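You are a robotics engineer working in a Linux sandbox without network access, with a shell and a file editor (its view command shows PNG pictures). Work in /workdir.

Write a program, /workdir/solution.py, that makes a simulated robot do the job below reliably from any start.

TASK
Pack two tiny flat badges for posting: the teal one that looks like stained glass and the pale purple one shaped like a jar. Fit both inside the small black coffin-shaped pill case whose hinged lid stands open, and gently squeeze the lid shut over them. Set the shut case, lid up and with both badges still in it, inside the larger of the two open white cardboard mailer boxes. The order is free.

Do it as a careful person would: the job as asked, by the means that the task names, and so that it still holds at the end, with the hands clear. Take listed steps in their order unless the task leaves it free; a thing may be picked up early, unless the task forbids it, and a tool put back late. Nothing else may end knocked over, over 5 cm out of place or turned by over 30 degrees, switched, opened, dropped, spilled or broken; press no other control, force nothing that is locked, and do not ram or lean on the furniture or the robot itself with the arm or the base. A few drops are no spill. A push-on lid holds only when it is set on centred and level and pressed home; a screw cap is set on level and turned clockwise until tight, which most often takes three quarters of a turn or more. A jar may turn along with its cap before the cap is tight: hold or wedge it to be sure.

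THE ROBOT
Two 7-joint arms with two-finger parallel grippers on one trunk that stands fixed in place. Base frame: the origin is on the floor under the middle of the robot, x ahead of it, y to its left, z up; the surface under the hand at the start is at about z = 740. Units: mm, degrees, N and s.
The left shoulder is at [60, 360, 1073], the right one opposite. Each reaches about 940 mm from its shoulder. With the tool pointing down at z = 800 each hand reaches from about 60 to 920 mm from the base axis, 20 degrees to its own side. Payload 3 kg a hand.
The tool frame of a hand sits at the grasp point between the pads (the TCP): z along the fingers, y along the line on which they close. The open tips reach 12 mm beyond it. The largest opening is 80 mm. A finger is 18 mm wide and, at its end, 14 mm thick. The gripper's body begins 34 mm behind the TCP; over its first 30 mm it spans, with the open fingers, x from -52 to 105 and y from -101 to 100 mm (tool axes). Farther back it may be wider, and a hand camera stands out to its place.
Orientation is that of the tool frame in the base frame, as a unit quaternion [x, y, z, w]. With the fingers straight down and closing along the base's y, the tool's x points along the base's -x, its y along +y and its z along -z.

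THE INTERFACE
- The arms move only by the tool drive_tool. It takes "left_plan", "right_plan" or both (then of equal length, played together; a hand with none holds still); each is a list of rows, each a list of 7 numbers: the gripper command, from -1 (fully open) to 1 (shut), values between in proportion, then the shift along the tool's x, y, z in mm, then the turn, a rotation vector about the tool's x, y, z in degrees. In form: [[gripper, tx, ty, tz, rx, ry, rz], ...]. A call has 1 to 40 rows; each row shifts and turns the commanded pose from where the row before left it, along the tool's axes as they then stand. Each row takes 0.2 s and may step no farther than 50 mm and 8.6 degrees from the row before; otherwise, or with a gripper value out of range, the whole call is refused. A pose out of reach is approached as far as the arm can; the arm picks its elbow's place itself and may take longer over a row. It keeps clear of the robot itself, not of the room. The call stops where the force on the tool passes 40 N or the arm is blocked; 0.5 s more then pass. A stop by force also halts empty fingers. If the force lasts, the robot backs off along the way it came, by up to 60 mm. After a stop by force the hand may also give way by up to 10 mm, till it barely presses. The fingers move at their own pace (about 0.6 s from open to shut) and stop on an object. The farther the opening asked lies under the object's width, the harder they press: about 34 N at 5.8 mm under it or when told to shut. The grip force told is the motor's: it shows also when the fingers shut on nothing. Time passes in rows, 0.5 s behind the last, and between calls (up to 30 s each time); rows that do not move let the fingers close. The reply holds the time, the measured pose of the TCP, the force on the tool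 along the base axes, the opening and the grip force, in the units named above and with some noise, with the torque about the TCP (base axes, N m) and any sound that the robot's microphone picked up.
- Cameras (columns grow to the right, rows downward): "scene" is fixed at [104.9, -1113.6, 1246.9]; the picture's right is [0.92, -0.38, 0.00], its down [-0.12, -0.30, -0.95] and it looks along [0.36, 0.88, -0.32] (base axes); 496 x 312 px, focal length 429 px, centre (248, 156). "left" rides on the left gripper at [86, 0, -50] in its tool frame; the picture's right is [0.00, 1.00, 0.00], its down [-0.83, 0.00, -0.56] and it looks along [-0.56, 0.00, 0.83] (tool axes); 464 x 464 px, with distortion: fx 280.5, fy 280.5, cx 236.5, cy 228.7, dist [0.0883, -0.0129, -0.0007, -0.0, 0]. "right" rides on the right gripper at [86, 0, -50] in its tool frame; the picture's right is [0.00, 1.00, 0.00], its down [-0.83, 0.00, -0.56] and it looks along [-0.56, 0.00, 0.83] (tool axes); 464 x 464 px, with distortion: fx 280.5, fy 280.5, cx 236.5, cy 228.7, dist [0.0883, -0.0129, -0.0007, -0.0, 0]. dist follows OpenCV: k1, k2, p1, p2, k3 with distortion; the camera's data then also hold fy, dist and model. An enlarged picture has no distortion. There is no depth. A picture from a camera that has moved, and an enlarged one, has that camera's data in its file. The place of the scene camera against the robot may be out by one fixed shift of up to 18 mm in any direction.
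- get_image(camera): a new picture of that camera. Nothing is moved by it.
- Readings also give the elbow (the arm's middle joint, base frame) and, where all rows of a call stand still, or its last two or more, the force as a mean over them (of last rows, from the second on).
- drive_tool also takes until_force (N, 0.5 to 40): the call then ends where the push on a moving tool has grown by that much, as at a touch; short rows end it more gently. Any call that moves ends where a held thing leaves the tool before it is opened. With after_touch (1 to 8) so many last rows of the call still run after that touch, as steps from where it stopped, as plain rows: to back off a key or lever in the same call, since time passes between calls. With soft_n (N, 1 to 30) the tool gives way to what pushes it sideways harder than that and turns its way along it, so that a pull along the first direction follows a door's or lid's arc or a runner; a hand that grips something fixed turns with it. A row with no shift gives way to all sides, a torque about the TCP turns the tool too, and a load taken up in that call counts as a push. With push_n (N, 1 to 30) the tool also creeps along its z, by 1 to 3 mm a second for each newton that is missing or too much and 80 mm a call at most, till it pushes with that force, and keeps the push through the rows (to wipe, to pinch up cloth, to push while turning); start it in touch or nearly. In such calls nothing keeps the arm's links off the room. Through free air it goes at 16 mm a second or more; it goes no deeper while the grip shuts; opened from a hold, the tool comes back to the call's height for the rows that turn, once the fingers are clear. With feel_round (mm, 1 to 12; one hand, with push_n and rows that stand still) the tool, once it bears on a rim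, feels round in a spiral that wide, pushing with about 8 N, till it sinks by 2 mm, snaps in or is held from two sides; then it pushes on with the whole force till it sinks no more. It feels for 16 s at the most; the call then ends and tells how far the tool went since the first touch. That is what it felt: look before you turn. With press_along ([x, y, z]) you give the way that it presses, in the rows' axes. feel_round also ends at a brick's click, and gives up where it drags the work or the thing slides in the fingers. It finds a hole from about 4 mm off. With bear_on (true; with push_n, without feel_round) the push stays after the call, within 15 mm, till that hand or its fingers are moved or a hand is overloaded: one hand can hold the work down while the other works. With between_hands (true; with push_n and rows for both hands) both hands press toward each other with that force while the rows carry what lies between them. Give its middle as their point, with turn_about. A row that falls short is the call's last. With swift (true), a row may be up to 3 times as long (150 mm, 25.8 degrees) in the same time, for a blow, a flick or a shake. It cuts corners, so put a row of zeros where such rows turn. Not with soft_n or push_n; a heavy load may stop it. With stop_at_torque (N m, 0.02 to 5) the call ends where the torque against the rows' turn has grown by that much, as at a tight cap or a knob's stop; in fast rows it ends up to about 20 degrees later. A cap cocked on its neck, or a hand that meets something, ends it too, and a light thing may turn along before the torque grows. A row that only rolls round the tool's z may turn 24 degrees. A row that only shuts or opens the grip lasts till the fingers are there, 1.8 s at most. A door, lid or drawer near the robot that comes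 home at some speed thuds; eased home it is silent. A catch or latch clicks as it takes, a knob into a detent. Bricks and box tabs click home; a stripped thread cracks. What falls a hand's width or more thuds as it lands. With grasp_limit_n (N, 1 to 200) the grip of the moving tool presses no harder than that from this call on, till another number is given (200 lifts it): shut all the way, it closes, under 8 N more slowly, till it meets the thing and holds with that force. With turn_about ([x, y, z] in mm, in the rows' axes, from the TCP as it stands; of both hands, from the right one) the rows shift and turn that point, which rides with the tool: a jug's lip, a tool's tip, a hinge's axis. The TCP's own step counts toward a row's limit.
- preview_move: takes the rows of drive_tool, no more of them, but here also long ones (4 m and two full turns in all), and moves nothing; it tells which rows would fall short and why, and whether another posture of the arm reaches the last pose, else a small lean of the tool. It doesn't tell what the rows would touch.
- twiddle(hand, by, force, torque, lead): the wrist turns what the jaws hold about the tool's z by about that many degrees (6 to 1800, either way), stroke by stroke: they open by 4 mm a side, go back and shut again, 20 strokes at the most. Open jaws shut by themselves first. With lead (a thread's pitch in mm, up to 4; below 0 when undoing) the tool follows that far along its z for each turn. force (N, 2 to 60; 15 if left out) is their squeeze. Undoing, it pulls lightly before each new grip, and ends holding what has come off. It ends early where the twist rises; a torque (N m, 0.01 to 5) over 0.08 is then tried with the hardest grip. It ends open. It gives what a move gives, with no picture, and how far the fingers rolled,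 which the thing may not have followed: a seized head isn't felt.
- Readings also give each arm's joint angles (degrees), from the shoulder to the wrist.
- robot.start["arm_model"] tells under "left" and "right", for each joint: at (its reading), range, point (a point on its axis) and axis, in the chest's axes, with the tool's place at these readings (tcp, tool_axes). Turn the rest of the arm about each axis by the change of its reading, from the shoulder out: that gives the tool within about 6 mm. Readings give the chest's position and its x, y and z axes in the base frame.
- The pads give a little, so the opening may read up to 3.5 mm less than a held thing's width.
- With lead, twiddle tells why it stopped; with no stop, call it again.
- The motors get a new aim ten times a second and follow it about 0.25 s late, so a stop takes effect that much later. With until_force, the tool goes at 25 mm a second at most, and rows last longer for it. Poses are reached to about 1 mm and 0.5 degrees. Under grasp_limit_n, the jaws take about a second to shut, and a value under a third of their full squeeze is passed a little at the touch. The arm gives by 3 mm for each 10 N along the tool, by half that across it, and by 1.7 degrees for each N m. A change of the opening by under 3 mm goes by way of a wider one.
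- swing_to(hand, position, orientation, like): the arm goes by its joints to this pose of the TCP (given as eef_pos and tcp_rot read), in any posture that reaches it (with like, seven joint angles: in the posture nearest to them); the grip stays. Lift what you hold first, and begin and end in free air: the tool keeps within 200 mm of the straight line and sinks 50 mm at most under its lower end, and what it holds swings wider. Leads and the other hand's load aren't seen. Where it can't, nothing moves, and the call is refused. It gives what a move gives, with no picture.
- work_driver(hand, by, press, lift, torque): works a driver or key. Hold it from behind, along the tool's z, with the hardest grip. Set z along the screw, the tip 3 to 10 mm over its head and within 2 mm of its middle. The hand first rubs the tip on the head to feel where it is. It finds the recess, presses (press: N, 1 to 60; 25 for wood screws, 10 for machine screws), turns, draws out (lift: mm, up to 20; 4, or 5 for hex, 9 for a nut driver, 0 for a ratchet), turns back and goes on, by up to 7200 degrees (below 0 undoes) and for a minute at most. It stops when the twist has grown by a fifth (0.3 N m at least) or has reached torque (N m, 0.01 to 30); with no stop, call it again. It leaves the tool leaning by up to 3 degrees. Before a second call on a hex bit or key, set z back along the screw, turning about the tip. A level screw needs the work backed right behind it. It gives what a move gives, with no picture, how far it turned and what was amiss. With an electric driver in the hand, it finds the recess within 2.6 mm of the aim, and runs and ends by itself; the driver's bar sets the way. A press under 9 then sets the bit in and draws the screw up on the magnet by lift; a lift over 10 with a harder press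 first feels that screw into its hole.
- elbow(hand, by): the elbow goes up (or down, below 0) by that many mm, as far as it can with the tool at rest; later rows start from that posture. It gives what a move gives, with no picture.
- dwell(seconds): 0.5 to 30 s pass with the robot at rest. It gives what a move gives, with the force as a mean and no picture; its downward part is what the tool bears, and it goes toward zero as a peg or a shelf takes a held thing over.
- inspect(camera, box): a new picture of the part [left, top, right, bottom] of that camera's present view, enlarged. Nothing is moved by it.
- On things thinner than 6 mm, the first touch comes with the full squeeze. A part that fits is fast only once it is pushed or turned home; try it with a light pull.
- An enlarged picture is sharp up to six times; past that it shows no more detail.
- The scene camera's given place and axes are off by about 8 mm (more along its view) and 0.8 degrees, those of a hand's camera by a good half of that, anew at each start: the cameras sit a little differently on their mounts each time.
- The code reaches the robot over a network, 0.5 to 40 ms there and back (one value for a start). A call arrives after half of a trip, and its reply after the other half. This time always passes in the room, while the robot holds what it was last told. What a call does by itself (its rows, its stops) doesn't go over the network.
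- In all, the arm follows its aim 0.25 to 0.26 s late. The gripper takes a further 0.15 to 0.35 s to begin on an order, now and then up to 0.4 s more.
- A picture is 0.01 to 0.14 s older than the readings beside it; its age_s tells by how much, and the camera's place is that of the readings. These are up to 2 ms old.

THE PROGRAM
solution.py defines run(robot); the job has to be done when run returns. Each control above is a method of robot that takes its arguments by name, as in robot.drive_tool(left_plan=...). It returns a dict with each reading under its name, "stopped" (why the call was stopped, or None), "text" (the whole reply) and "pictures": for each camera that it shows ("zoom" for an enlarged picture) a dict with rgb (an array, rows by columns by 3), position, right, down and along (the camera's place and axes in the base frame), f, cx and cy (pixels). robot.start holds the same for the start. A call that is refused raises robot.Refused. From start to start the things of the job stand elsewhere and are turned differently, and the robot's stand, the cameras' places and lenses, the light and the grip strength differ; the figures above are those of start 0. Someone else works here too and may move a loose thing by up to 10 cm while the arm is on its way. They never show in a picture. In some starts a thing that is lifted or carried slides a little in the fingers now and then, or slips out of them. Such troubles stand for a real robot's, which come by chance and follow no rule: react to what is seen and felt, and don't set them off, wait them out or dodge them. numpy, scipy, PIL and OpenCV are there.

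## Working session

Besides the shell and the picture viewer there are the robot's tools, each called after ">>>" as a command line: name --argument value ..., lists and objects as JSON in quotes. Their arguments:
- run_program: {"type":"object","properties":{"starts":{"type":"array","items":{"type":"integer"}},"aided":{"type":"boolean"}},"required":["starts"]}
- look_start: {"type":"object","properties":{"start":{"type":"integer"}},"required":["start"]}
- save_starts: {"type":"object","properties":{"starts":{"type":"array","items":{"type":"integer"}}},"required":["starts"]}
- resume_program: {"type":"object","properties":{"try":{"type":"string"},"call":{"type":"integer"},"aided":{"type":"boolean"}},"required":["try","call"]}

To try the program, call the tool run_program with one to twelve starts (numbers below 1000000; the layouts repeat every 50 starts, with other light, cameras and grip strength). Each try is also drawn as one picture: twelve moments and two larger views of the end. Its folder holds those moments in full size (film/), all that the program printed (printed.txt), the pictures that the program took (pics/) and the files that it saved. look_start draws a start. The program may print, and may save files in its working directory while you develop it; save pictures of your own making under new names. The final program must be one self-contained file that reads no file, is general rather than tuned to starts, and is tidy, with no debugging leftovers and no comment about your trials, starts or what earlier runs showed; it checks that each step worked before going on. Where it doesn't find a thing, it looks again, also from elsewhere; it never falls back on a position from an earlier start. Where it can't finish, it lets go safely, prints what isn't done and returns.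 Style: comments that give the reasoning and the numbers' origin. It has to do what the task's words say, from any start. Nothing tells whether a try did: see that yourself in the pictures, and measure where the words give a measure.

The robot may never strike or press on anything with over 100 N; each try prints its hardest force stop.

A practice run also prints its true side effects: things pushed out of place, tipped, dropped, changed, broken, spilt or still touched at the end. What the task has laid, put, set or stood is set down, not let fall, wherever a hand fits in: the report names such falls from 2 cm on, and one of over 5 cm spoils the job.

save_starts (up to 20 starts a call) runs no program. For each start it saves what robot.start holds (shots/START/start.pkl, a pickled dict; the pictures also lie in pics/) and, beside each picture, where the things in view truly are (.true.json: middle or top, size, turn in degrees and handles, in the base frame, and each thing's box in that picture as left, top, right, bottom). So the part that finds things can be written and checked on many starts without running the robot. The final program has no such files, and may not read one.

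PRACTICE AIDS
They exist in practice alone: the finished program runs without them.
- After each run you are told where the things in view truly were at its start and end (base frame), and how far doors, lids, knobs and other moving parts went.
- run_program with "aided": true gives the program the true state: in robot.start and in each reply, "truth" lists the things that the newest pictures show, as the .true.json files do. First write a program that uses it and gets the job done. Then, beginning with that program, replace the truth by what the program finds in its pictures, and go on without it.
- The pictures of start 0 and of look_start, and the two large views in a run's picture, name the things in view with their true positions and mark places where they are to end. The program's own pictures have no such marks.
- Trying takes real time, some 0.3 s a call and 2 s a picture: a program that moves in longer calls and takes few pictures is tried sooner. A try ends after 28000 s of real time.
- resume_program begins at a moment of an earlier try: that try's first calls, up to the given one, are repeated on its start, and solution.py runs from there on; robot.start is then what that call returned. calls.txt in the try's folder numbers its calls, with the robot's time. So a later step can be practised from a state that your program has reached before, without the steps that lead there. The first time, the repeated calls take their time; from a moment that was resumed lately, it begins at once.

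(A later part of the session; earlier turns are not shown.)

```bash
cd /workdir && cat src/d_plan.py src/e_hand.py
```

```text
# ---------------------------------------------------------------- poses and room

# From the arm's model: the last joint's axis lies 207 mm behind the TCP, the wrist 88 mm beside
# it, and the wrist gets at most 719 mm from the shoulder.
WRIST_BEHIND, WRIST_BESIDE, ARM_LENGTH = 207.0, 88.0, 719.0


@dataclass(frozen=True)
class Pose:
    """A pose of a hand: its TCP, the angles of pointing_down, and the fingers' opening."""

    tcp: np.ndarray
    yaw: float = 0.0
    pitch: float = 0.0
    roll: float = 0.0
    gap: float = 80.0

    @cached_property
    def axes(self):
        return pointing_down(self.yaw, self.pitch, self.roll)

    def points(self, tool_points):
        return tool_points @ self.axes.T + self.tcp

    def at(self, spot):
        """This pose, which is given in a thing's own frame, when the thing stands at spot."""
        return replace(self, tcp=placed(self.tcp, spot), yaw=self.yaw + spot[3])

    def raised(self, by):
        return replace(self, tcp=self.tcp + by * UP)

    def at_height(self, z):
        return self.raised(z - self.tcp[2])

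    def upright(self):
        """The pose with the fingers straight down and the wrist where it is."""
        return Pose(self.tcp - WRIST_BEHIND * self.axes[:, 2] * [1, 1, 0], self.yaw, gap=self.gap)

    def mixed(self, other, share):
        """The pose that share of the way to other, with other's opening."""
        return Pose(*[(1 - share) * getattr(self, key) + share * getattr(other, key)
                      for key in ("tcp", "yaw", "pitch", "roll")], other.gap)

    def steps(self, goal, length):
        """Poses on the straight way to goal, at most length and 8 degrees (a row's limit) apart."""
        swing = sum(abs(getattr(goal, key) - getattr(self, key)) for key in ("yaw", "pitch", "roll"))
        count = max(1, int(np.ceil(max(np.linalg.norm(goal.tcp - self.tcp) / length, swing / 8))))
        return [self.mixed(goal, (k + 1) / count) for k in range(count)]


def way_through(poses):
    return [pose for a, b in zip(poses, poses[1:]) for pose in a.steps(b, 15)]


def camera_at(place, yaw, pitch):
    return Pose(place - pointing_down(yaw, pitch) @ CAMERA_AT, yaw, pitch)


def filled(ranges):
    """Points all through a block, 8 mm apart across and 18 along the fingers."""
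    return block(*[np.linspace(a, b, int(np.ceil(abs(b - a) / pitch)) + 1)
                   for (a, b), pitch in zip(ranges, (8, 8, 18))])


@lru_cache(maxsize=None)
def hand_points(gap):
    return np.vstack([filled(ranges) for ranges in hand_blocks(gap)])


def distance_to(part):
    """A function that tells how far points are from a convex part; it errs on the near side."""
    faces = np.unique(ConvexHull(part).equations.round(4), axis=0)
    return lambda points: (points @ faces[:, :3].T + faces[:, 3]).max(axis=1)


class Room:
    """How much room there is beside the things of the height map, and round some loose parts."""

    def __init__(self, heights):
        self.grid, self.levels, self.solids, self.floor = heights.grid, heights.levels, [], TABLE
        # The map is good to 3 mm in height.
        self.free = np.array([self.inside(heights.top <= z - 3) for z in self.levels]
                             + [np.full(self.grid.shape, 100)], np.uint8)
        self.table, self.low = self.inside(heights.bare), self.inside(heights.top < TABLE + 30)

    def inside(self, mask):
        return np.minimum(cv2.distanceTransform(mask.astype(np.uint8), cv2.DIST_L2, 5) * self.grid.cell, 100)

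    def beside(self, parts, floor=TABLE):
        """This room with those parts in it, for work on a surface at the height floor."""
        room = copy.copy(self)
        room.solids, room.floor = self.solids + [distance_to(part) for part in parts], floor
        return room

    def around(self, points):
        # What stands under 7 mm high on the floor is print, shadow or as flat.
        level = np.searchsorted(self.levels, np.maximum(points[:, 2], self.floor + 11)) - 1
        level[points[:, 2] > self.levels[-1] + 6] = -1
        rows, columns = np.clip(np.rint(self.grid.index(points)).astype(int), 0,
                                np.array(self.grid.shape) - 1).T
        room = float(self.free[level, rows, columns].min())
        return min([room] + [solid(points).min() for solid in self.solids if room > 0])

    def clearance(self, *poses):
        return min(self.around(pose.points(hand_points(round(pose.gap)))) for pose in poses)

    def on_table(self, points):
        """How far these points, which stand on the table, are from anything but bare table."""
        return min(float(self.grid.read(self.table, points).min()), self.around(points))


# ---------------------------------------------------------------- ways to do each step


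@dataclass(frozen=True)
class Way:
    """The poses that a step takes, in the frame of the thing handled. The drawback counts
    against the way's room, in mm."""

    drawback: float
    poses: tuple

    def at(self, spot):
        return [pose.at(spot) for pose in self.poses]


def tip_at(point, yaw, pitch=0.0, roll=0.0, gap=80.0, across=0.0):
    """The pose with the fingertips at point: their middle, or the spot so far across from it."""
    return Pose(point - pointing_down(yaw, pitch, roll) @ [0, across, TIP], yaw, pitch, roll, gap)


def badge_ways(pitches):
    """Across its width a badge is held best; gripped askew, it turns square to the pads.
    A lean lifts the camera or the motor over a tall neighbour. The fingertips then stand on one
    edge, and the badge has to be where they are at most 1 mm off the ground."""
    for yaw, pitch, gap in itertools.product(range(0, 360, 15), pitches, (38, 29)):
        askew, slope = abs(wrapped(yaw, 180)), np.sin(np.radians(pitch))
        drawback = min(askew / 5, 6 + (90 - askew) / 5) + abs(pitch) / 2 + (38 - gap) / 3
        off_middle = 8.8 * np.sign(slope) - 1 / slope if abs(8.8 * slope) > 1 else 0.0
        tcp = min(abs(8.8 * slope), 1) * UP - pointing_down(yaw, pitch) @ [-off_middle, 0, TIP]
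        yield Way(drawback, (Pose(tcp, yaw, pitch, gap=gap),))


def squeezing(side, gap, out=0.0):
    """The hand astride the open case and rolled by 25 degrees: the low finger backs the front
    wall 8 mm above the table, the high one folds the lid over and ends on top of it."""
    return tip_at(np.array([20.0, 15.0, 8.0]) + out * heading(5), 5 - 90 * side, 0, 25 * side, gap,
                  side * gap / 2)


def hook_ways():
    """One finger of the open hand in the widest part of the tray, where it fits at any yaw.
    The gripper's body then reaches only 54 mm beyond it."""
    tray, lid = map(distance_to, case_parts((0, 0, 0, 0, LID_OPEN)))
    for yaw, side, roll, pitch in itertools.product(range(0, 360, 15), (1, -1), (0, 12), (0, -15)):
        pose = tip_at(np.array([-1.0, 10.0, 9.0]), yaw, pitch, side * roll, 80, side * (40 + PAD / 2))
        other_finger = pose.points(filled(finger_blocks(80)[0 if side > 0 else 3]))
        if lid(pose.points(hand_points(80))).min() > 4 and tray(other_finger).min() > 10:
            yield Way(roll / 4 - pitch / 4, (pose,))


BADGE_WAYS = list(badge_ways((0, -6, 6)))
LEANING_WAYS = list(badge_ways((-13, 13, -20, 20)))  # too slanted to lay the badge in the case
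# The fingers close along the case, where they have room to let go; from the front the camera sees in.
LAY_WAYS = [Way(drawback, (tip_at(np.array([-0.5, 5.0, CASE_FLOOR]), yaw, gap=26),))
            for drawback, yaw in ((0, 180), (4, 0))]
SQUEEZE_WAYS = [Way(0, (squeezing(side, 80, 3), squeezing(side, 56), squeezing(side, 32)))
                for side in (1, -1)]
# One pad lies flat on the front wall of the leg, the other meets the back shoulder right opposite.
LIFT_WAYS = [Way(0, (tip_at(np.array([-2.1, 5.1, 10.0]), yaw, gap=58),)) for yaw in (81, -99)]
# Inside the tray the fingers would jam at an opening of 52. At 44 they have 4 mm of play at each
# narrow end, and steer it. Their tips stay 9.5 mm up, clear of two badges.
CAGE_WAYS = [Way(drawback, tuple(tip_at(np.array([0.6, 1.0, 9.5]), yaw, gap=gap) for gap in (20, 44)))
             for drawback, yaw in ((0, 180), (2, 0))]
HOOK_WAYS = list(hook_ways())


def open_ways(ways, spot, hands, room, margin=5.0):
    """Each (score, hand, way) that can be done with that margin when the thing is at spot."""
    for way in ways:
        poses = way.at(spot)
        able = [hand for hand in hands if hand.reaches(*poses, spare=5 + margin)]
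        if able and (clearance := room.clearance(*poses)) >= margin:
            # The first 6 mm of room count threefold, and more than 16 make a way no better.
            score = min(clearance, 16) + 2 * min(clearance, 6) - way.drawback
            yield from ((score, hand, way) for hand in able)


def is_open(*arguments):
    return next(open_ways(*arguments), None) is not None


def spots_round(spot, reach, turns, room, spare):
    """Spots on the table with spare mm of it bare all round, the nearest first; a degree of turn
    counts as half a mm."""
    steps = np.arange(-reach, reach + 1, 8.0)
    moves = block(steps, steps, turns)
    moves = moves[room.grid.read(room.table, spot[:2] + moves[:, :2]) > spare]
    for dx, dy, dyaw in moves[np.argsort(np.hypot(*moves.T[:2]) + np.abs(moves[:, 2]) / 2)]:
        yield np.r_[spot[0] + dx, spot[1] + dy, TABLE, spot[3] + dyaw, spot[4:]]


def along(outline, pace):
    """Points all along a closed outline."""
    ends = zip(outline, np.roll(outline, -1, axis=0))
    return np.vstack([np.linspace(a, b, int(np.linalg.norm(b - a) / pace) + 2) for a, b in ends])


CASE_FOOT = along(prism(CASE_OUTLINE, 0, 0)[:6], 6.0)


def stow_ways(box, load, slid, hand):
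    """Each (score, pose in the box's frame) that sets the held case into the box.

    The gripper's body is longer than the box, so it comes to rest across the rim, with the case
    1 cm over the floor. Camera and motor then have to fit between the two flaps.
    """
    ends = [distance_to(plate) for plate in box_ends()]
    points = np.vstack([hand_points(46), load.shape + [slid, 0, 0]])
    for yaw, pitch, shift in itertools.product((0, 180), (0, 3, 6, 9), range(-32, 33, 2)):
        pose = Pose(np.array([shift, 0.0, 0.0]), yaw, pitch, gap=46)
        pose = pose.raised(BOX_DEPTH - pose.points(block((-21, 21), [0], [-34]))[:, 2].min())
        spare = min(hand.spare_reach(pose.at(box).raised(up)) for up in (0, 150))
        if spare > 2 and (room := min(end(pose.points(points)).min() for end in ends)) > 0:
            yield room + min(spare, 12) / 3 - pitch / 5, pose


def plan_drag(case, options, room, turns, will_do):
    """How to slide the open case over bare table to the nearest spot that will do, by one of
    the options (hand, way): that option and the spots on the way, or None."""
    lid = along(case_parts((0, 0, 0, 0, LID_OPEN))[1][:6], 12.0)
    # Where it stands the map may show less room than the 4 mm asked for on the way.
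    foot_room, lid_room = min(room.on_table(placed(CASE_FOOT, case)), 4), min(room.around(placed(lid, case)), 4)
    for goal in spots_round(case, 176, turns, room, 26) if options else ():
        if room.on_table(placed(CASE_FOOT, goal)) < 8 or not will_do(goal):
            continue
        for via in ((case + goal) / 2, np.r_[goal[:3], case[3:]]):
            track = np.vstack([np.linspace(case, via, 12), np.linspace(via, goal, 12)])
            if all(room.on_table(placed(CASE_FOOT, spot)) >= foot_room
                   and room.around(placed(lid, spot)) >= lid_room for spot in track):
                for hand, way in options:
                    poses = [way.poses[-1].at(spot) for spot in track]
                    if hand.reaches(*poses) and room.clearance(*poses) >= 4:
                        return hand, way, (via, goal)
    return None


def detour(room, start, end):
    """A corner for the way from start to end that keeps a load over low ground, where it can be
    picked up again if it slips: each mm over tall things counts tenfold."""
    def cost(via):
        legs = [np.linspace(a, b, 25) for a, b in ((start[:2], via), (via, end[:2]))]
        return sum(np.linalg.norm(leg[-1] - leg[0]) * (1 + 9 * np.mean(room.grid.read(room.low, leg) < 20))
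                   for leg in legs)

    across = (end - start)[1::-1] * [1, -1]
    return min((start[:2] + ahead * (end - start)[:2] + aside * across for ahead in (0.5, 0.2, 0.35, 0.65, 0.8)
                for aside in np.arange(-0.5, 0.51, 0.05)), key=cost)


# ---------------------------------------------------------------- the hands

# Where each camera looks the table over from, at z = 1090: x, y, and the tool's yaw and pitch.
# The spots lie about 100 mm apart and out of line, so that edges of any direction show parallax.
SURVEY = {
    "left": ((330, 200, -20, 15), (420, 90, 0, 25), (340, -30, -20, 12), (480, -20, 20, 18),
             (520, 130, 0, 25), (620, 70, -20, 18), (620, 230, -70, 25), (740, 70, -110, 25),
             (740, 210, -90, 25), (500, 280, -50, 20)),
    "right": ((330, -400, 20, 15), (420, -290, 0, 25), (340, -150, 25, 12), (450, -50, 45, 18),
              (540, -130, 0, 25), (560, -270, -20, 18), (650, -160, 20, 15), (750, -130, 110, 25),
              (780, -300, 95, 25), (650, -400, 60, 22), (500, -450, 30, 20)),
}


@dataclass
class Load:
    """What a hand holds: its name, the way it was taken, where from, its corners in the tool
    frame, the opening under which it cannot be between the pads, and a picture of the grip."""

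    name: str
    way: Way
    origin: np.ndarray
    shape: np.ndarray
    least_gap: float
    picture: View
    unsure: bool = False  # it has slid or knocked against something, and must be taken anew

    def slid(self, view):
        """How far it has slid along the tool's x since the grip, by the pattern on its top;
        None if that pattern no longer shows. The oval badge may also roll between the pads."""
        def pattern(view, half, rolled):
            log = np.log(view.rgb.astype(np.float32) + 10)
            log += 2 * (log - log.mean(axis=2, keepdims=True))  # gloss changes the tint the least
            return view.flatten(log - blurred(log, 4), Grid(-half, half, 0.5), self.shape[:, 2].min(),
                                axes=view.axes @ turn("z", rolled), origin=view.tcp)

        half = (0.35 * np.ptp(self.shape[:, :2], axis=0)).clip(0, 20)
        field = pattern(view, half + [14, 2], 0)
        match = np.max([cv2.matchTemplate(field, pattern(self.picture, half, rolled), cv2.TM_CCOEFF_NORMED)
                        for rolled in range(-24, 25, 6)], axis=(0, 2))
        return match.argmax() * 0.5 - 14 if match.max() > 0.35 else None


class Dropped(Stuck):
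    """The hand's load has left the fingers."""

    def __init__(self, load, where):
        super().__init__(f"the {load.name} slipped out of the fingers")
        self.load, self.where = load, where


class Hand:
    """One arm with its gripper and its camera."""

    def __init__(self, robot, name):
        self.robot, self.name = robot, name
        self.side = 1 if name == "left" else -1
        self.shoulder = np.add(robot.start["chest position"], robot.start["arm_model"][name]["point"][0])
        self.rest = Pose(np.array([420.0, 480.0 * self.side, 1080.0]))
        self.mount, self.load = None, None
        self.read(robot.start)
        self.aim = self.pose

    def read(self, reply):
        axes = Rotation.from_quat(reply[f"{self.name}_tcp_rot"]).as_matrix()
        yaw, pitch, roll = Rotation.from_matrix(axes @ np.diag([-1, 1, -1])).as_euler("ZYX", degrees=True)
        self.pose = self.unwound(Pose(np.array(reply[f"{self.name}_eef_pos"], float), yaw, pitch, -roll,
                                      reply[f"{self.name}_finger_gap"]))

    def easy_yaw(self, point):
        """The tool's yaw with the last joint in the middle of its range of 164 degrees each way."""
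        return bearing(point - self.shoulder) - 45 * self.side

    def unwound(self, pose):
        middle = self.easy_yaw(pose.tcp)
        return replace(pose, yaw=middle + wrapped(pose.yaw - middle))

    def spare_reach(self, pose):
        """How many mm the arm has to spare at pose; below 0 also if the last joint lacks range."""
        if abs(wrapped(pose.yaw - self.easy_yaw(pose.tcp))) > 142:
            return -100.0
        along = pose.axes[:, 2]
        back = self.shoulder - pose.tcp + WRIST_BEHIND * along
        return ARM_LENGTH - np.hypot(back @ along, np.linalg.norm(np.cross(back, along)) - WRIST_BESIDE)

    def reaches(self, *poses, spare=7):
        return all(self.spare_reach(pose) > spare for pose in poses)

    def drive(self, *goals, step=45.0, **options):
        """Move straight through the goals, step mm a row, and come to rest. Gives the reply."""
        rows, last = [], self.aim
        for goal in goals:
            grip = 1.0 if self.load else float(np.clip(1 - goal.gap / 40, -1, 1))
            for pose in last.steps(self.unwound(goal), step):
                spin = Rotation.from_matrix(last.axes.T @ pose.axes).as_rotvec(degrees=True)
                rows.append([grip, *map(float, last.axes.T @ (pose.tcp - last.tcp)), *map(float, spin)])
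                last = pose
            rows.append([grip] + [0.0] * 6)  # the arm follows a row late and would cut the corner
        for first in range(0, len(rows), 40):
            reply = self.robot.drive_tool(**{f"{self.name}_plan": rows[first:first + 40]}, **options)
            if reply["stopped"]:
                break
        self.read(reply)
        # Rows count from the commanded pose, which the readings miss by a millimetre either way.
        arrived = np.linalg.norm(self.pose.tcp - last.tcp) < 10 and abs(self.pose.yaw - last.yaw) < 3
        trusted = np.linalg.norm(self.pose.tcp - last.tcp) < 2.5 and not reply["stopped"]
        self.aim = replace(self.pose.mixed(last, 0.5 * trusted), gap=last.gap)
        if self.load and self.pose.gap < self.load.least_gap:
            load, self.load = self.load, None
            raise Dropped(load, self.pose.tcp)
        if not arrived and not (reply["stopped"] and "until_force" in options):
            raise Stuck(f"the {self.name} hand did not get to {last.tcp.round()}")
        return reply

    def ease(self, goal):
        """Go to goal at 25 mm/s, ready to stop at a touch; 3 N is five times the force's noise."""
        if self.drive(goal, step=5, until_force=3)["stopped"]:
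            if self.load:
                self.load.unsure = True
            raise Stuck(f"the {self.name} hand met something at {self.pose.tcp.round()}")

    def touch_down(self, goal, early):
        """Feel for what the hand should come to rest on at goal, or up to early mm above it."""
        self.ease(goal.raised(early + 2))
        if not self.drive(goal.raised(-6), step=0.4, until_force=2)["stopped"]:
            raise Stuck(f"the {self.name} hand found nothing to rest on at {goal.tcp.round()}")

    def set_gap(self, gap, **options):
        """Move only the fingers. They may begin up to 0.75 s late."""
        self.drive(*[replace(self.aim, gap=gap)] * 2, **options)

    def grip(self, name, way, spot, parts, force, gaps):
        """Shut on the thing at spot; the opening must then lie within gaps."""
        self.set_gap(0, grasp_limit_n=force)
        gap = self.pose.gap
        if not gaps[0] < gap < gaps[1]:
            self.set_gap(way.poses[0].gap)
            raise Stuck(f"the fingers shut to {gap} mm, which is not the {name}")
        shape = (np.vstack(parts) - self.pose.tcp) @ self.pose.axes
        self.load = Load(name, way, spot, shape, gaps[0], self.look())
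        self.aim = replace(self.aim, gap=gap)

    def release(self):
        """Open by 5.5 mm: clear of the pads' give, and no wider, for there are walls near."""
        self.load = None
        self.set_gap(self.pose.gap + 5.5)

    def look(self):
        picture = self.robot.get_image(camera=self.name)["pictures"][self.name]
        mount = np.zeros(6) if self.mount is None else self.mount
        view = View(picture, mount, self.pose.tcp, self.pose.axes, self.pose.gap)
        if self.load:
            view.hide(self.load.shape)
        return view

    def survey(self, shift):
        """Pictures from this hand's survey spots, all moved by shift. They go far above all things."""
        views = []
        for x, y, yaw, pitch in SURVEY[self.name]:
            self.drive(camera_at(np.array([x, y, 1090.0]) + shift, yaw, pitch))
            views.append(self.look())
        self.drive(self.rest)
        if self.mount is None:
            self.mount = calibrate(views)
        if self.mount is None:
            raise Stuck(f"the {self.name} camera's pictures show too little to calibrate it")
        return views
```

```bash
cd /workdir && head -c 29000 src/f_job.py
```

```text
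# ---------------------------------------------------------------- the job

CASE = "pill case"
SURVEY_SHIFTS = ((0, 0, 0), (-35, 40, 20), (-20, -40, -20))
HOVER = 77.0  # this far above a grip, the camera's axis meets the thing
LOW_HOVER = 30.0


class Job:
    """What is known of the things, and the steps that pack them."""

    def __init__(self, robot):
        self.left, self.right = Hand(robot, "left"), Hand(robot, "right")
        self.hands = [self.right, self.left]  # the right one first: the mailer is on its side
        self.room = self.case = self.box = None
        self.loose = {TEAL: None, JAR: None}  # the badges that are not in the case, and their spots
        self.shut = self.boxed = False
        self.missing = {}  # things to look round for, and where they were last
        self.lost_at_case = set()  # badges that were last over the open case
        self.fallen = set()  # badges that were found only as a change in the pictures
        self.first_look = None  # the first survey's pictures, and the loose parts in them
        self.map_in_doubt = False
        self.surveys = 0  # since the last step that worked
        self.approach, self.failed = None, []  # the step's ways and tool yaw; those that went wrong

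    # ------------------------------------------------------------ looking

    def survey(self):
        """Look the whole table over. If that does not help, the next survey does so from other spots."""
        shift = np.array(SURVEY_SHIFTS[self.surveys % len(SURVEY_SHIFTS)])
        self.surveys += 1
        for hand in self.hands:
            self.cross(hand, hand.rest)
        views = self.left.survey(shift) + self.right.survey(shift * [1, -1, 1])
        case, score = find_case(views, [0 if self.shut else LID_OPEN])
        self.case = case if score > 0.68 else None  # other black things on the table get up to 0.64
        self.loose = {kind: find_badge(views, kind) for kind in self.loose}
        heights = HeightMap(views, self.loose_parts())
        self.room, self.box, self.map_in_doubt = Room(heights), find_box(views, heights), False
        for kind in [kind for kind, badge in self.loose.items() if badge is None]:
            if self.first_look and not shift.any():
                self.loose[kind] = find_fallen(*self.first_look, views, self.loose_parts(), heights)
                self.fallen.add(kind)
            if self.loose[kind] is None and kind in self.lost_at_case:
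                print(f"The {kind} shows nowhere else, so it lies in the case, hidden or face down.")
                del self.loose[kind]
        self.first_look = self.first_look or (views, self.loose_parts())

    def unknown(self):
        things = {CASE: self.case, "mailer": self.box, **self.loose}
        held = [hand.load.name for hand in self.hands if hand.load]
        return [name for name, spot in things.items() if spot is None and name not in held]

    def loose_parts(self, but=None):
        parts = [] if self.case is None or but == CASE else case_parts(self.case)
        return parts + [part for kind, badge in self.loose.items() if badge is not None and kind != but
                        for part in badge_parts(badge)]

    def room_for(self, name, floor=TABLE):
        return self.room.beside(self.loose_parts(but=name), floor)

    def spot(self, name):
        return self.case if name == CASE else self.loose[name]

    def note(self, name, spot):
        if name == CASE:
            self.case = spot
        else:
            self.loose[name] = spot

    def lose(self, name, near):
        self.lost_at_case.discard(name)
        if name != CASE and self.case is not None and np.linalg.norm(near[:2] - self.case[:2]) < 30:
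            self.lost_at_case.add(name)
        self.note(name, None)
        self.missing[name] = near
        self.fallen.discard(name)

    def sight(self, name, views, near):
        """Where the pictures show a badge or the case, at or round near; else None."""
        if name != CASE:
            badge, score = measure_badge(views[0], near, near[2])
            if len(views) > 1 or score < 0.6:
                badge = find_badge(views, name, near)
            # One picture gives the turn of so round a thing to 10 degrees; the grip forgives 30.
            if badge is not None and len(views) == 1 and abs(wrapped(badge[3] - near[3], 180)) < 30:
                badge[3] = near[3]
            return badge
        fits = [fit_case(views, near)]
        if fits[0][1] < 0.8:
            fits.append(find_case(views, [near[4]], near, near[2]))
        case, score = max(fits, key=lambda fit: fit[1])
        return case if score > 0.54 else None

    def check_on(self, name, hand, spot):
        """Measure a thing from where the hand is now. Gives the picture."""
        view = hand.look()
        self.note(name, self.sight(name, [view], spot))
        if self.spot(name) is None:
            self.lose(name, spot)
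        return view

    def look_round(self, name):
        """Look for a thing from three sides round where it was."""
        near = self.missing.pop(name)
        hand = max(self.hands, key=lambda hand: (bool(hand.load), hand.spare_reach(
            Pose(near[:3], hand.easy_yaw(near[:3])))))
        views, toward = [], bearing(hand.shoulder - near[:3])
        for side, away in ((-70, 70), (0, 110), (70, 70)):
            place = np.r_[near[:2], 1030] + away * heading(toward + side)
            self.go(hand, camera_at(place, toward + 180 + side, 12))
            views.append(hand.look())
        if name != CASE and self.case is not None and any(lies_in(self.case, name, view) for view in views):
            del self.loose[name]
        elif name == CASE and self.shut and any(holds_case(self.box, view) for view in views):
            self.boxed = True
        else:
            self.note(name, self.sight(name, views, near))

    # ------------------------------------------------------------ moving

    def cross(self, hand, goal):
        """Up, across at the lowest height that leaves 15 mm of room all round, and down to goal."""
        goal = hand.unwound(goal)
        gap = hand.aim.gap if hand.load else goal.gap
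        points = np.vstack([hand_points(round(gap))] + ([hand.load.shape] if hand.load else []))
        room = self.room and self.room_for(None)
        corners = [hand.aim, goal]
        if hand.load and hand.load.name != CASE:
            middle = hand.aim.mixed(goal, 0.5)
            corners.insert(1, replace(middle, tcp=np.r_[detour(room, hand.aim.tcp, goal.tcp), middle.tcp[2]]))
        for z in itertools.count(min(hand.aim.tcp[2], goal.tcp[2]), 15):
            route = [pose.at_height(max(z, pose.tcp[2])) for pose in corners]
            if not hand.reaches(*way_through(route)):  # a leaning hand swings the wrist wide
                route[1:-1] = [route[0].upright(), route[-1].upright()]
            if not room or all(room.around(pose.raised(-15).points(points)) >= 15 for pose in way_through(route)):
                break
        hand.drive(*route, step=30 if hand.load else 45)
        hand.drive(goal, step=25)

    def go(self, hand, goal):
        for other in self.hands:
            if other is not hand and np.linalg.norm(other.pose.tcp - other.rest.tcp) > 20:
                self.cross(other, other.rest)
        self.cross(hand, goal)

    def options(self, name, ways, spot, hands, margin):
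        """Each (hand, way) that has room, the best first. One that went wrong before comes later:
        another yaw gives another view, with the glare and the shadows elsewhere."""
        def merit(option):
            score, _, way = option
            return score - 3 * sum(tried is ways and abs(wrapped(way.at(spot)[0].yaw - yaw)) < 30
                                   for tried, yaw in filter(None, self.failed))

        options = open_ways(ways, spot, hands, self.room_for(name, spot[2]), margin)
        return [option[1:] for option in sorted(options, key=merit, reverse=True)]

    def choose(self, name, ways, spot, hands):
        for hand, way in self.options(name, ways, spot, hands, 2.0):
            return hand, way
        self.map_in_doubt = True
        raise Stuck(f"no hand has room at the {name}")

    def home_in(self, name, hand, ways, way):
        """Come down over a thing. It is measured from where the camera sees it best, and just
        before the fingers get there a last look makes sure of it. Gives its spot and that look."""
        spot = self.spot(name)
        self.go(hand, way.at(spot)[0].raised(HOVER))
        self.approach = (ways, hand.aim.yaw)
        if name in self.fallen:  # it does not stand out from its ground; the grip will tell
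            return spot, None
        self.check_on(name, hand, spot)
        seen = self.spot(name)
        if seen is None or np.linalg.norm(seen[:2] - spot[:2]) > 5 or abs(wrapped(seen[3] - spot[3])) > 4:
            raise Stuck(f"the {name} is not where it was")
        hand.ease(way.at(seen)[0].raised(LOW_HOVER))
        view = hand.look()
        if name == CASE and case_shows([view], seen) < 0.42 or (
                name != CASE and measure_badge(view, seen, seen[2])[1] < 0.5):
            self.lose(name, seen)
            raise Stuck(f"the {name} is no longer under the hand")
        return seen, view

    def rise(self, hand, by=HOVER):
        """Straight up, slowly at first, while the fingers are among things."""
        hand.drive(hand.aim.raised(25), step=8)
        hand.drive(hand.aim.raised(by - 25), step=20)

    # ------------------------------------------------------------ the steps

    def suits(self, case, margin):
        """Whether all that is left to do can be done with the case at this spot."""
        needs = [(LIFT_WAYS, [self.right])] + [(SQUEEZE_WAYS, self.hands)] * (not self.shut)
        if not all(is_open(ways, case, hands, self.room, margin) for ways, hands in needs):
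            return False
        return all(self.cornered(kind) or self.packers(kind, case, margin) for kind in self.loose)

    def cornered(self, kind):
        """Whether a badge lies where no hand can take it upright, wherever the case is."""
        badge = self.loose[kind]
        return badge is not None and not is_open(BADGE_WAYS, badge, self.hands, self.room.beside([], badge[2]), 4)

    def packers(self, kind, case, margin=2.0):
        """The hands that can bring this badge into the case at that spot."""
        holders = [hand for hand in self.hands if hand.load and hand.load.name == kind]
        hands = [hand for hand in holders or self.hands if is_open(LAY_WAYS, case, [hand], self.room, margin)]
        if holders or not hands:
            return hands
        room = self.room.beside(case_parts(case), self.loose[kind][2])
        return [hand for hand in hands if is_open(BADGE_WAYS, self.loose[kind], [hand], room, min(margin, 4))]

    def in_the_open(self, badge):
        """Whether a badge at this spot is out of the case's way and easy to take."""
        return (self.case is None or np.linalg.norm(badge[:2] - self.case[:2]) > 110) and is_open(
            BADGE_WAYS, badge, [self.right], self.room.beside([], badge[2]), 12)

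    def way_to_slide(self):
        """How to slide the open case to where there is room to work on it, or None. If the fingers
        cannot get in along it, one finger first pulls it out of its corner; it may turn as it comes."""
        room = self.room_for(CASE)

        def steerable(spot, margin):
            return np.linalg.norm(spot[:2] - self.case[:2]) > 24 and all(
                is_open(CAGE_WAYS, spot + [0, 0, 0, turned, 0], self.hands, room, margin)
                for turned in (-20, 0, 20))

        means = [(CAGE_WAYS, range(-120, 121, 12), self.suits)]
        if not is_open(CAGE_WAYS, self.case, self.hands, room, 12):
            means.append((HOOK_WAYS, [0], steerable))
        for (ways, turns, will_do), margin in itertools.product(means, (14, 9)):
            options = self.options(CASE, ways, self.case, self.hands, 3.0)[:12]
            if plan := plan_drag(self.case, options, room, turns, lambda spot: will_do(spot, margin)):
                return ways, *plan
        return None

    def slide_case(self, ways, hand, way, track):
        case, _ = self.home_in(CASE, hand, ways, way)
        entry, pulling = way.at(case)[0], way.at(case)[-1]
        hand.ease(entry)
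        hand.set_gap(pulling.gap)
        for spot in track:
            hand.ease(way.at(spot)[-1])
            self.case = spot
        hand.set_gap(entry.gap)
        self.rise(hand)
        self.check_on(CASE, hand, self.case)

    def pick_badge(self):
        """Take a badge that can go straight into the case. Failing that, take one in any way,
        to put it down where there is more room."""
        choices = [(kind, BADGE_WAYS, self.packers(kind, self.case)) for kind in self.loose]
        choices += [(kind, ways, self.hands) for ways in (BADGE_WAYS, LEANING_WAYS)
                    for kind, badge in self.loose.items() if not self.in_the_open(badge)]
        kind, ways, hands = next((choice for choice in choices
                                  if self.options(*choice[:2], self.loose[choice[0]], choice[2], 2.0)), choices[0])
        hand, way = self.choose(kind, ways, self.loose[kind], hands)
        direct = hand in self.packers(kind, self.case) and ways is BADGE_WAYS
        badge, _ = self.home_in(kind, hand, ways, way)
        self.lose(kind, badge)  # if the grip fails, it has to be looked for
        hand.touch_down(way.at(badge)[0], early=2 if badge[2] == TABLE else 6)
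        # 10 N hold 3 g with ease. A badge is 16 to 24 mm between the pads, less their give.
        hand.grip(kind, way, badge, badge_parts(badge), 10, (13, 27))
        del self.missing[kind]
        # Gripped askew, the octagon can be squeezed toward the pads' edge.
        held = measure_badge(hand.load.picture, badge, badge[2])[0]
        hand.load.unsure = not direct or abs((held[:3] - hand.pose.tcp) @ hand.pose.axes[:, 0]) > 5.5
        self.rise(hand, 40)

    def lay_badge(self, hand):
        kind = hand.load.name
        _, way = self.choose(CASE, LAY_WAYS, self.case, [hand])
        case, view = self.home_in(CASE, hand, LAY_WAYS, way)
        slid = hand.load.slid(view)
        if slid is None or abs(slid) > 3.5:
            hand.load.unsure = True
            raise Stuck(f"the {kind} has slid in the fingers")
        # The badge has 4 mm to spare each way and the fingers 3, so they share the correction.
        pose = way.at(case)[0]
        pose = replace(pose, tcp=pose.tcp - pose.axes[:, 0] * slid * 0.45)
        hand.touch_down(pose, early=7)  # it may come to lie on the other badge
        hand.release()
        del self.loose[kind]
        self.rise(hand)
        view = self.check_on(CASE, hand, case)
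        if self.case is not None and not lies_in(self.case, kind, view):
            self.lose(kind, case[:4])
            raise Stuck(f"the {kind} does not show in the case")

    def squeeze_lid(self):
        hand, way = self.choose(CASE, SQUEEZE_WAYS, self.case, self.hands)
        case, _ = self.home_in(CASE, hand, SQUEEZE_WAYS, way)
        side = np.sign(way.poses[0].roll)
        hand.ease(way.at(case)[0])
        # The low finger stays put while the other closes in small steps; the catch takes near 36.
        for gap in (72, 65, 58, 52, 47, 42, 38, 34, 31, 28):
            pose = squeezing(side, gap).at(case)
            clicked = "click" in hand.drive(pose, pose, step=2, grasp_limit_n=12)["text"]
            if clicked:
                break
        hand.set_gap(hand.pose.gap + 10)
        self.rise(hand)
        self.check_on(CASE, hand, np.r_[case[:4], 0])
        if self.case is None:
            self.missing[CASE] = np.r_[case[:4], 0 if clicked else LID_OPEN]
        self.shut = clicked
        if not clicked:
            raise Stuck("the lid did not click")

    def lift_case(self):
        reachable = is_open(LIFT_WAYS, self.case, [self.right], self.room, 2.0)
        hand, way = self.choose(CASE, LIFT_WAYS, self.case, [self.right] if reachable else self.hands)
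        case, _ = self.home_in(CASE, hand, LIFT_WAYS, way)
        hand.ease(way.at(case)[0])
        hand.grip(CASE, way, case, case_parts(case), 20, (30, 46))  # it is 40.6 wide there
        self.case = None
        self.rise(hand, 40)

    def stow_case(self, hand):
        def best_pose(slid):
            options = list(stow_ways(self.box, hand.load, slid, hand))
            if not options:
                raise Stuck("the hand cannot bring the case into the mailer")
            return max(options, key=lambda option: option[0])[1].at(self.box)

        slid = 0.0
        self.go(hand, best_pose(slid).raised(125))
        for height in (125, 80):  # the case over the flaps, and between them
            hand.ease(best_pose(slid).raised(height))
            view = hand.look()
            box, support = fit_box([view], self.box)
            if support < 0.5 or np.linalg.norm(box[:2] - self.box[:2]) > 8:
                self.box = None
                raise Stuck("the mailer is not where it was")
            self.box, slid = box, hand.load.slid(view)
            if slid is None or abs(slid) > 10:
                hand.load.unsure = True
                raise Stuck("the case has slid in the fingers")
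        pose = best_pose(slid)
        hand.ease(pose.raised(55))
        hand.touch_down(pose, early=6)
        hand.release()
        self.rise(hand, 125)
        self.boxed = holds_case(self.box, hand.look())
        if not self.boxed:
            self.lose(CASE, np.r_[self.box[:2], TABLE, self.box[3], 0])

    def put_down(self, hand):
        """Set the load on free table, near where it was taken from."""
        load, room = hand.load, self.room_for(hand.load.name)

        def will_do(spot):
            if not is_open([load.way], spot, [hand], room, 9):
                return False
            if load.name == CASE:
                return room.on_table(placed(CASE_FOOT, spot)) > 10 and self.suits(spot, 9)
            return room.around(spot[None, :3]) > 40 and self.in_the_open(spot)

        spot = next(filter(will_do, spots_round(load.origin, 320, (0, -45, 45, 90), room, 30)), load.origin)
        pose = load.way.at(spot)[0]
        self.go(hand, pose.raised(40))
        hand.touch_down(pose, early=20)
        hand.release()
        hand.set_gap(pose.gap)
        self.note(load.name, spot)
        self.rise(hand)
        self.check_on(load.name, hand, spot)

    def can_deliver(self, hand):
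        if self.unknown() or hand.load.unsure:
            return False
        return hand is self.right if hand.load.name == CASE else hand in self.packers(hand.load.name, self.case)

    def next_step(self):
        holder = next((hand for hand in self.hands if hand.load), None)
        if self.missing:
            return self.look_round(next(iter(self.missing)))
        if holder and not self.can_deliver(holder):
            return self.put_down(holder)
        if not holder and (self.unknown() or self.map_in_doubt):
            return self.survey()
        if holder and holder.load.name == CASE:
            self.stow_case(holder)
        elif holder:
            self.lay_badge(holder)
        elif self.shut:
            self.lift_case()
        elif not self.suits(self.case, 5) and (plan := self.way_to_slide()):
            self.slide_case(*plan)
        elif self.loose:
            self.pick_badge()
        else:
            self.squeeze_lid()
        self.surveys = 0

    def finish(self):
        """Work until the case is in the mailer, or trying again no longer helps. After a setback
        the next step follows from what is known then."""
        for _ in range(60):
            self.approach = None
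            try:
                self.next_step()
            except Stuck as why:
                print(f"Setback: {why}.")
                self.failed.append(self.approach)
                if isinstance(why, Dropped):
                    self.lose(why.load.name, np.r_[why.where[:2], TABLE, why.load.origin[3:]])
            if self.boxed or len(self.failed) > 15 or self.surveys > len(SURVEY_SHIFTS):
                return

    def clear_hands(self):
        for hand in self.hands:
            try:
                if hand.load:
                    self.put_down(hand)
                self.cross(hand, hand.rest)
            except Stuck as why:
                print(f"Could not clear the {hand.name} hand: {why}.")


def run(robot):
    job = Job(robot)
    job.finish()
    job.clear_hands()
    undone = [] if job.boxed else [f"the {name} was not found" for name in job.unknown()]
    undone += [f"the {kind} is not in the case" for kind in job.loose]
    undone += ["the lid is not shut"] * (not job.shut) + ["the case is not in the mailer"] * (not job.boxed)
    print("Not done: " + "; ".join(undone) + "." if undone else "Done.")
```

```bash
cd /workdir && cat dev/trace.py dev/off.py dev/ed.py dev/lg.sh dev/dry.sh; ls dev runs | head -150
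```

```text
# ======== development trace (not part of the program)
import pickle as _pk, time as _tm
np.set_printoptions(suppress=True,precision=1,linewidth=220)
_T={}; _N=[0]
def _log(*a):
    with open('log.txt','a') as f: print(*a,file=f)
class _Spy:
    def __init__(s,r): s.r=r; s.start=r.start
    def __getattr__(s,n):
        f=getattr(s.r,n)
        def g(**k):
            r=f(**k); _N[0]+=1
            for e in (r.get('truth') or []): _T[e['name']]=e
            if n=='drive_tool':
                h='left' if 'left_plan' in k else 'right'; ex=[l for l in r['text'].split('\n') if not l.startswith(("left","right","chest","time","stops so"))]
                ex=[l[:22]+'..touch' if 'as much as was asked' in l else l for l in ex]
                with open('moves.txt','a') as o: print(_N[0],r['time_s'],h[0],len(k[h+'_plan']),r[h+'_eef_pos'],r[h+'_finger_gap'],r[h+'_grasp_force'],r[h+'_ft_force'],*ex,file=o)
                if ex: _log('     ',_N[0],r[h+'_eef_pos'],r[h+'_finger_gap'],*ex)
            return r
        return g
def _tr(name):
    e=_T.get({CASE:'hinged pill case',TEAL:'stained glass badge',JAR:'skull jar badge'}[name])
    return e and (e['centre'],e['yaw'],e.get('tilt'),name==CASE and _T.get('pill case lid',{}).get('now')) or ''
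def _wrap(cls,n,after=None,before=True):
    f=getattr(cls,n) if cls else globals()[n]
    def g(*a,**k):
        if before: _log(f'#{_N[0]}',n,*[getattr(x,'name',x) for x in a[1:] if isinstance(x,(str,Hand))])
        try: r=f(*a,**k)
        except Stuck as e:
            if before: _log('   !!',e)
            raise
        if after: after(r,*a,**k)
        return r
    setattr(cls,n,g) if cls else globals().__setitem__(n,g)
def _save(tag,*x): _pk.dump(x,open(f'{_N[0]:03d}_{tag}.pkl','wb'))
def _slim(v):
    d=dict(v.__dict__); d.pop('grey'); return d
for _n in 'look_round slide_case pick_badge lay_badge squeeze_lid lift_case stow_case put_down'.split(): _wrap(Job,_n)
_wrap(None,'holds_case',lambda r,b,v:(_log('   in box',r,_tr(CASE)),_save('inbox',_slim(v),b)),False)
_wrap(Job,'survey',lambda r,j:_log('  ',j.case,j.loose,j.box))
def _sg(r,j,name,views,near):
    _log(f'   {_N[0]} sight',name,r,'' if r is None or name!=CASE else round(fit_case(views,r,(1.5,))[1],2),_tr(name)); _save('sight',name,[_slim(v) for v in views],near,r,_tr(name))
_wrap(Job,'sight',_sg,False)
_wrap(Job,'choose',lambda r,j,name,ways,spot,*a:_log('   way',r[0].name,r[1].poses[0].yaw,r[1].poses[0].pitch,r[1].poses[0].roll,r[1].poses[0].gap,round(j.room_for(name,spot[2]).clearance(*r[1].at(spot)))),False)
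_wrap(None,'plan_drag',lambda r,*a:_log('   drag',r and (r[0].name,r[1].poses[0].yaw,r[1].poses[0].pitch,r[1].poses[0].roll,r[1].poses[0].gap,r[2])),False)
_wrap(None,'lies_in',lambda r,*a:_log('   lies_in',r,_tr(a[1])),False)
_wrap(None,'fit_box',lambda r,v,*a:len(v)==1 and (_log(f'   {_N[0]} box',r),_save('box',_slim(v[0]),a[0])),False)
_wrap(Load,'slid',lambda r,l,v:(_log('   slid',r),_save('slid',_slim(l.picture),_slim(v),l.shape)),False)
_wrap(Hand,'grip',lambda r,h,*a:_log('   grip',h.pose.tcp,h.pose.gap),False)
_wrap(None,'find_fallen',lambda r,*a:_log('   fallen',r),False)
_hm=HeightMap.__init__
def _h(s,views,loose):
    _hm(s,views,loose); _save('map',s.top,s.bare); _save('survey',[_slim(v) for v in views],loose)
HeightMap.__init__=_h
_run=run
def run(robot): _run(_Spy(robot))
import sys,pickle,time,glob,os,warnings,types
warnings.simplefilter('ignore')
exec(''.join(open(f).read() for f in sorted(glob.glob('/workdir/src/*.py'))))
np.set_printoptions(suppress=True,precision=2,linewidth=200)
CT=np.array([[0,1,0],[-.8265,0,-.5629],[-.5629,0,.8265]]).T
def mk(r,mount=np.zeros(6),gap=80):
    p=list(r['pictures'].values())[0]
    R=Rotation.from_matrix(np.column_stack([p['right'],p['down'],p['along']])@CT.T).as_matrix()
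    return View(p,mount,p['position']-R@CAMERA_AT,R,gap)
def views(run):
    d=pickle.load(open(f'/workdir/runs/{run}/survey.pkl','rb')); V=[]
    for h in ('left','right'):
        v=[mk(r) for r in d[h]]; d[h+'mount']=calibrate(v); V+=v
    return V,d
def tr(d,name):
    for r in d['left']+d['right']:
        for e in r['truth']:
            if e['name']==name: return e
def hands():
    r=types.SimpleNamespace(start=pickle.load(open('/workdir/shots/3/start.pkl','rb')))
    return Hand(r,'left'),Hand(r,'right')
def col(a,lo,hi):
    m=np.isnan(a); o=cv2.applyColorMap(np.clip(np.nan_to_num((a-lo)/(hi-lo))*255,0,255).astype(np.uint8),cv2.COLORMAP_TURBO)[...,::-1].copy(); o[m]=0; return o
def mapim(m):
    im=col(m.top,735,880); im[m.bare]=90; return im[::-1,::-1]
def show(rows,k=1,f='/workdir/tmp/m.png'):
    im=np.vstack([np.hstack([np.clip(i,0,255).astype(np.uint8) for i in r]) for r in rows])
    cv2.imwrite(f,cv2.resize(im,None,fx=k,fy=k,interpolation=cv2.INTER_NEAREST if k>=1 else cv2.INTER_AREA)[...,::-1])
def draw(v,parts,common=False,im=None,c=(255,255,0)):
    im=v.rgb.copy() if im is None else im
    mix,n=outline_of(v,parts,common)
    for u in v.project(mix@np.vstack(parts)):
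        if 0<=u[0]<im.shape[1]-1 and 0<=u[1]<im.shape[0]-1: im[int(round(u[1])),int(round(u[0]))]=c
    return im
def fat(d):
    v=View.__new__(View); v.__dict__.update(d); v.grey=v.rgb.mean(axis=2,dtype=np.float32); return v
def ld(f): return pickle.load(open(f,'rb'))
def sub(f,a,b):
    s=open(f).read(); assert s.count(a)==1,(f,s.count(a),a); open(f,'w').write(s.replace(a,b))
def cut(f,a,b,new):
    s=open(f).read(); i=s.index(a); j=s.index(b,i) if b else len(s); open(f,'w').write(s[:i]+new+s[j:])
A,B,C,D,E,F=['/workdir/src/'+n+'.py' for n in ('a_view','b_map','c_find','d_plan','e_hand','f_job')]
# compact log: sh dev/lg.sh RUN [from] [to]
grep -v "^ *[0-9]* \[.*stops so far: [0-9]*, the hardest at [0-9]* N$" /workdir/runs/$1/log.txt | sed 's/array//g; s/np.float64//g; s/  */ /g; s/\.0\b//g; s/, False)/)/; s/stops so far: [0-9]*, the hardest at [0-9]* N//' | cut -c1-170 | sed -n "${2:-1},${3:-400}p"
cd /workdir; (python dev/z1.py $1 0 $2 > tmp/a.txt & python dev/z1.py $1 1 $2 > tmp/b.txt; wait) 2>&1; cat tmp/a.txt tmp/b.txt | grep -v "not in the start" | sort -n | sed 's/  */ /g; s/\. / /g'
dev:
bd.py
calall.py
dry.sh
e1.py
e2.py
e3.py
ed.py
geo.py
hm.py
hm2.py
lg.sh
lib0.py
mont.py
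off.py
old_survey.py
plan0.py
sm.py
survey_job.py
t1.py
t10.py
t2.py
t3.py
t4.py
t5.py
t6.py
t7.py
t8.py
t9.py
trace.py
u1.py
u2.py
u3.py
u4.py
u5.py
u6.py
u7.py
v1.py
v10.py
v11.py
v2.py
v3.py
v4.py
v5.py
v6.py
v7.py
v8.py
v9.py
w1.py
w2.py
x1.py
x2.py
y1.py
y2.py
y3.py
y4.py
y5.py
y6.py
y7.py
y8.py
y9.py
z1.py
z2.py
z3.py

runs:
002_start1
004_start0
005_start1
006_start0
007_start1
008_start0
008_start12
008_start13
008_start16
008_start17
008_start2
008_start21
008_start29
008_start34
008_start39
008_start4
008_start9
009_start0
010_start10
010_start13
010_start5
010_start8
011_start13
011_start5
012_start13
012_start2
013_start0
013_start13
013_start2
014_start13
014_start16
014_start21
014_start33
014_start38
014_start5
014_start8
014_start9
015_start53
015_start55
015_start58
015_start59
015_start72
015_start83
015_start85
015_start86
016_start53
016_start55
016_start58
016_start59
016_start72
016_start85
```

```bash
cd /workdir && sh dev/lg.sh 016_start85 | cut -c1-200 | head -120
```

```text
#0 survey
 [669.2 107.2 740. 321. 115. ] {'teal badge': ([ 476.7, -279.3, 740. , 61.7]), 'jar badge': ([496.5, -25.1, 740. , 73.8])} [ 800.2 -159.3 761.5 47.7]
 drag ('right', 180, 0, 0, 20, (([657.2, 107.2, 740. , 321. , 115. ]), ([645.2, 107.2, 740. , 321. , 115. ])))
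#48 slide_case right
 51 sight pill case [669.8 108.1 740. 320.8 115. ] 0.94 ([671, 107, 748], -32, 0, 115)
 61 sight pill case [653.1 117.3 740. 320.9 115. ] 0.94 ([654, 116, 748], -32, 0, 115)
#61 pick_badge
 way right 0 0 0 38 32
 64 sight teal badge [ 476.8 -280.7 740. 61.7] ([477, -280, 741], -123, 0)
 68 [477.8, -280.9, 752.4] 38.4 stopped in row 14 (rig..touch
 grip [ 477. -281.5 752.3] 18.4
#72 lay_badge right
 way right 180 0 0 26 32
 75 sight pill case [653.1 117.1 740. 320.6 115. ] 0.87 ([654, 116, 748], -32, 0, 115)
 slid 2
 79 [655, 121.2, 755.4] 18.4 stopped in row 25 (rig..touch
 83 sight pill case [654.1 118.7 740. 321.8 115. ] 0.93 ([655, 118, 748], -31, 0, 115)
 lies_in True ([656, 123, 744], -45, 0)
 drag ('right', 180, 0, 0, 20, (([650.1, 114.7, 740. , 321.8, 115. ]), ([646.1, 110.7, 740. , 321.8, 115. ])))
#83 slide_case right
 86 sight pill case [654.1 119. 740. 321.9 115. ] 0.94 ([655, 118, 748], -31, 0, 115)
 96 sight pill case [654.5 120.3 740. 321. 115. ] 0.86 ([655, 119, 748], -32, 0, 115)
 drag ('right', 180, 0, 0, 20, (([650.5, 116.3, 740. , 321. , 115. ]), ([646.5, 112.3, 740. , 321. , 115. ])))
#96 slide_case right
 99 sight pill case [654.6 120.2 740. 321. 115. ] 0.95 ([655, 119, 748], -32, 0, 115)
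 109 sight pill case [647.6 112.7 740. 320.7 115. ] 0.92 ([649, 112, 748], -33, 0, 115)
#109 pick_badge
 way right 60 -6 0 38 4
 112 sight jar badge [497.8 -25.1 740. 73.8] ([497, -25, 741], 90, 0)
 116 [498.3, -25.9, 753.4] 37.8 stopped in row 12 (rig..touch
 !! the fingers shut to 0.1 mm, which is not the jar badge
#118 look_round jar badge
 lies_in False ([481, -5, 741], -177, 0)
 lies_in False ([481, -5, 741], -177, 0)
 lies_in False ([481, -5, 741], -177, 0)
 127 sight jar badge [481.1 -5.1 740. -8.9] ([481, -5, 741], -177, 0)
#127 pick_badge
 way left 270 6 0 38 5
 132 sight jar badge None ([481, -5, 741], -177, 0)
 !! the jar badge is not where it was
#132 look_round jar badge
 lies_in False ([481, -5, 741], -177, 0)
 lies_in False ([481, -5, 741], -177, 0)
 lies_in False ([481, -5, 741], -177, 0)
 143 sight jar badge [481.3 -4.9 740. -12.2] ([481, -5, 741], -177, 0)
#143 pick_badge
 way left 270 6 0 38 4
 148 sight jar badge None ([481, -5, 741], -177, 0)
 !! the jar badge is not where it was
#148 look_round jar badge
 lies_in False ([481, -5, 741], -177, 0)
 lies_in False ([481, -5, 741], -177, 0)
 lies_in False ([481, -5, 741], -177, 0)
 159 sight jar badge [481.3 -5.1 740. -6. ] ([481, -5, 741], -177, 0)
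#159 pick_badge
 way left 270 6 0 38 6
 164 sight jar badge None ([481, -5, 741], -177, 0)
 !! the jar badge is not where it was
#164 look_round jar badge
 lies_in False ([481, -5, 741], -177, 0)
 lies_in False ([481, -5, 741], -177, 0)
 lies_in False ([481, -5, 741], -177, 0)
 175 sight jar badge [481.2 -5.1 740. -4.9] ([481, -5, 741], -177, 0)
#175 pick_badge
 way left 270 6 0 38 6
 180 sight jar badge None ([481, -5, 741], -177, 0)
 !! the jar badge is not where it was
#180 look_round jar badge
 lies_in False ([481, -5, 741], -177, 0)
 lies_in False ([481, -5, 741], -177, 0)
 lies_in False ([481, -5, 741], -177, 0)
 191 sight jar badge [481.3 -5.1 740. -7.5] ([481, -5, 741], -177, 0)
#191 pick_badge
 way left 270 6 0 38 6
 196 sight jar badge None ([481, -5, 741], -177, 0)
 !! the jar badge is not where it was
#196 look_round jar badge
 lies_in False ([481, -5, 741], -177, 0)
 lies_in False ([481, -5, 741], -177, 0)
 lies_in False ([481, -5, 741], -177, 0)
 207 sight jar badge [481.3 -5.1 740. -8.9] ([481, -5, 741], -177, 0)
#207 pick_badge
 way left 270 6 0 38 5
 212 sight jar badge None ([481, -5, 741], -177, 0)
 !! the jar badge is not where it was
#212 look_round jar badge
 lies_in False ([481, -5, 741], -177, 0)
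 lies_in False ([481, -5, 741], -177, 0)
 lies_in False ([481, -5, 741], -177, 0)
 223 sight jar badge [481.2 -5.2 740. -8.3] ([481, -5, 741], -177, 0)
#223 pick_badge
 way left 270 6 0 38 5
 228 sight jar badge None ([481, -5, 741], -177, 0)
 !! the jar badge is not where it was
#228 look_round jar badge
 lies_in False ([481, -5, 741], -177, 0)
 lies_in False ([481, -5, 741], -177, 0)
 lies_in False ([481, -5, 741], -177, 0)
 239 sight jar badge [481. -5.2 740. -9. ] ([481, -5, 741], -177, 0)
#239 pick_badge
 way left 270 6 0 38 5
 244 sight jar badge None ([481, -5, 741], -177, 0)
 !! the jar badge is not where it was
#244 look_round jar badge
 lies_in False ([481, -5, 741], -177, 0)
 lies_in False ([481, -5, 741], -177, 0)
 lies_in False ([481, -5, 741], -177, 0)
 255 sight jar badge [481.4 -5.1 740. -6.3] ([481, -5, 741], -177, 0)
#255 pick_badge
 way left 270 6 0 38 6
 260 sight jar badge None ([481, -5, 741], -177, 0)
 !! the jar badge is not where it was
#260 look_round jar badge
 lies_in False ([481, -5, 741], -177, 0)
 lies_in False ([481, -5, 741], -177, 0)
 lies_in False ([481, -5, 741], -177, 0)
 271 sight jar badge [481. -5.3 740. -9.5] ([481, -5, 741], -177, 0)
#271 pick_badge
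 way left 270 6 0 38 5
 276 sight jar badge None ([481, -5, 741], -177, 0)
```

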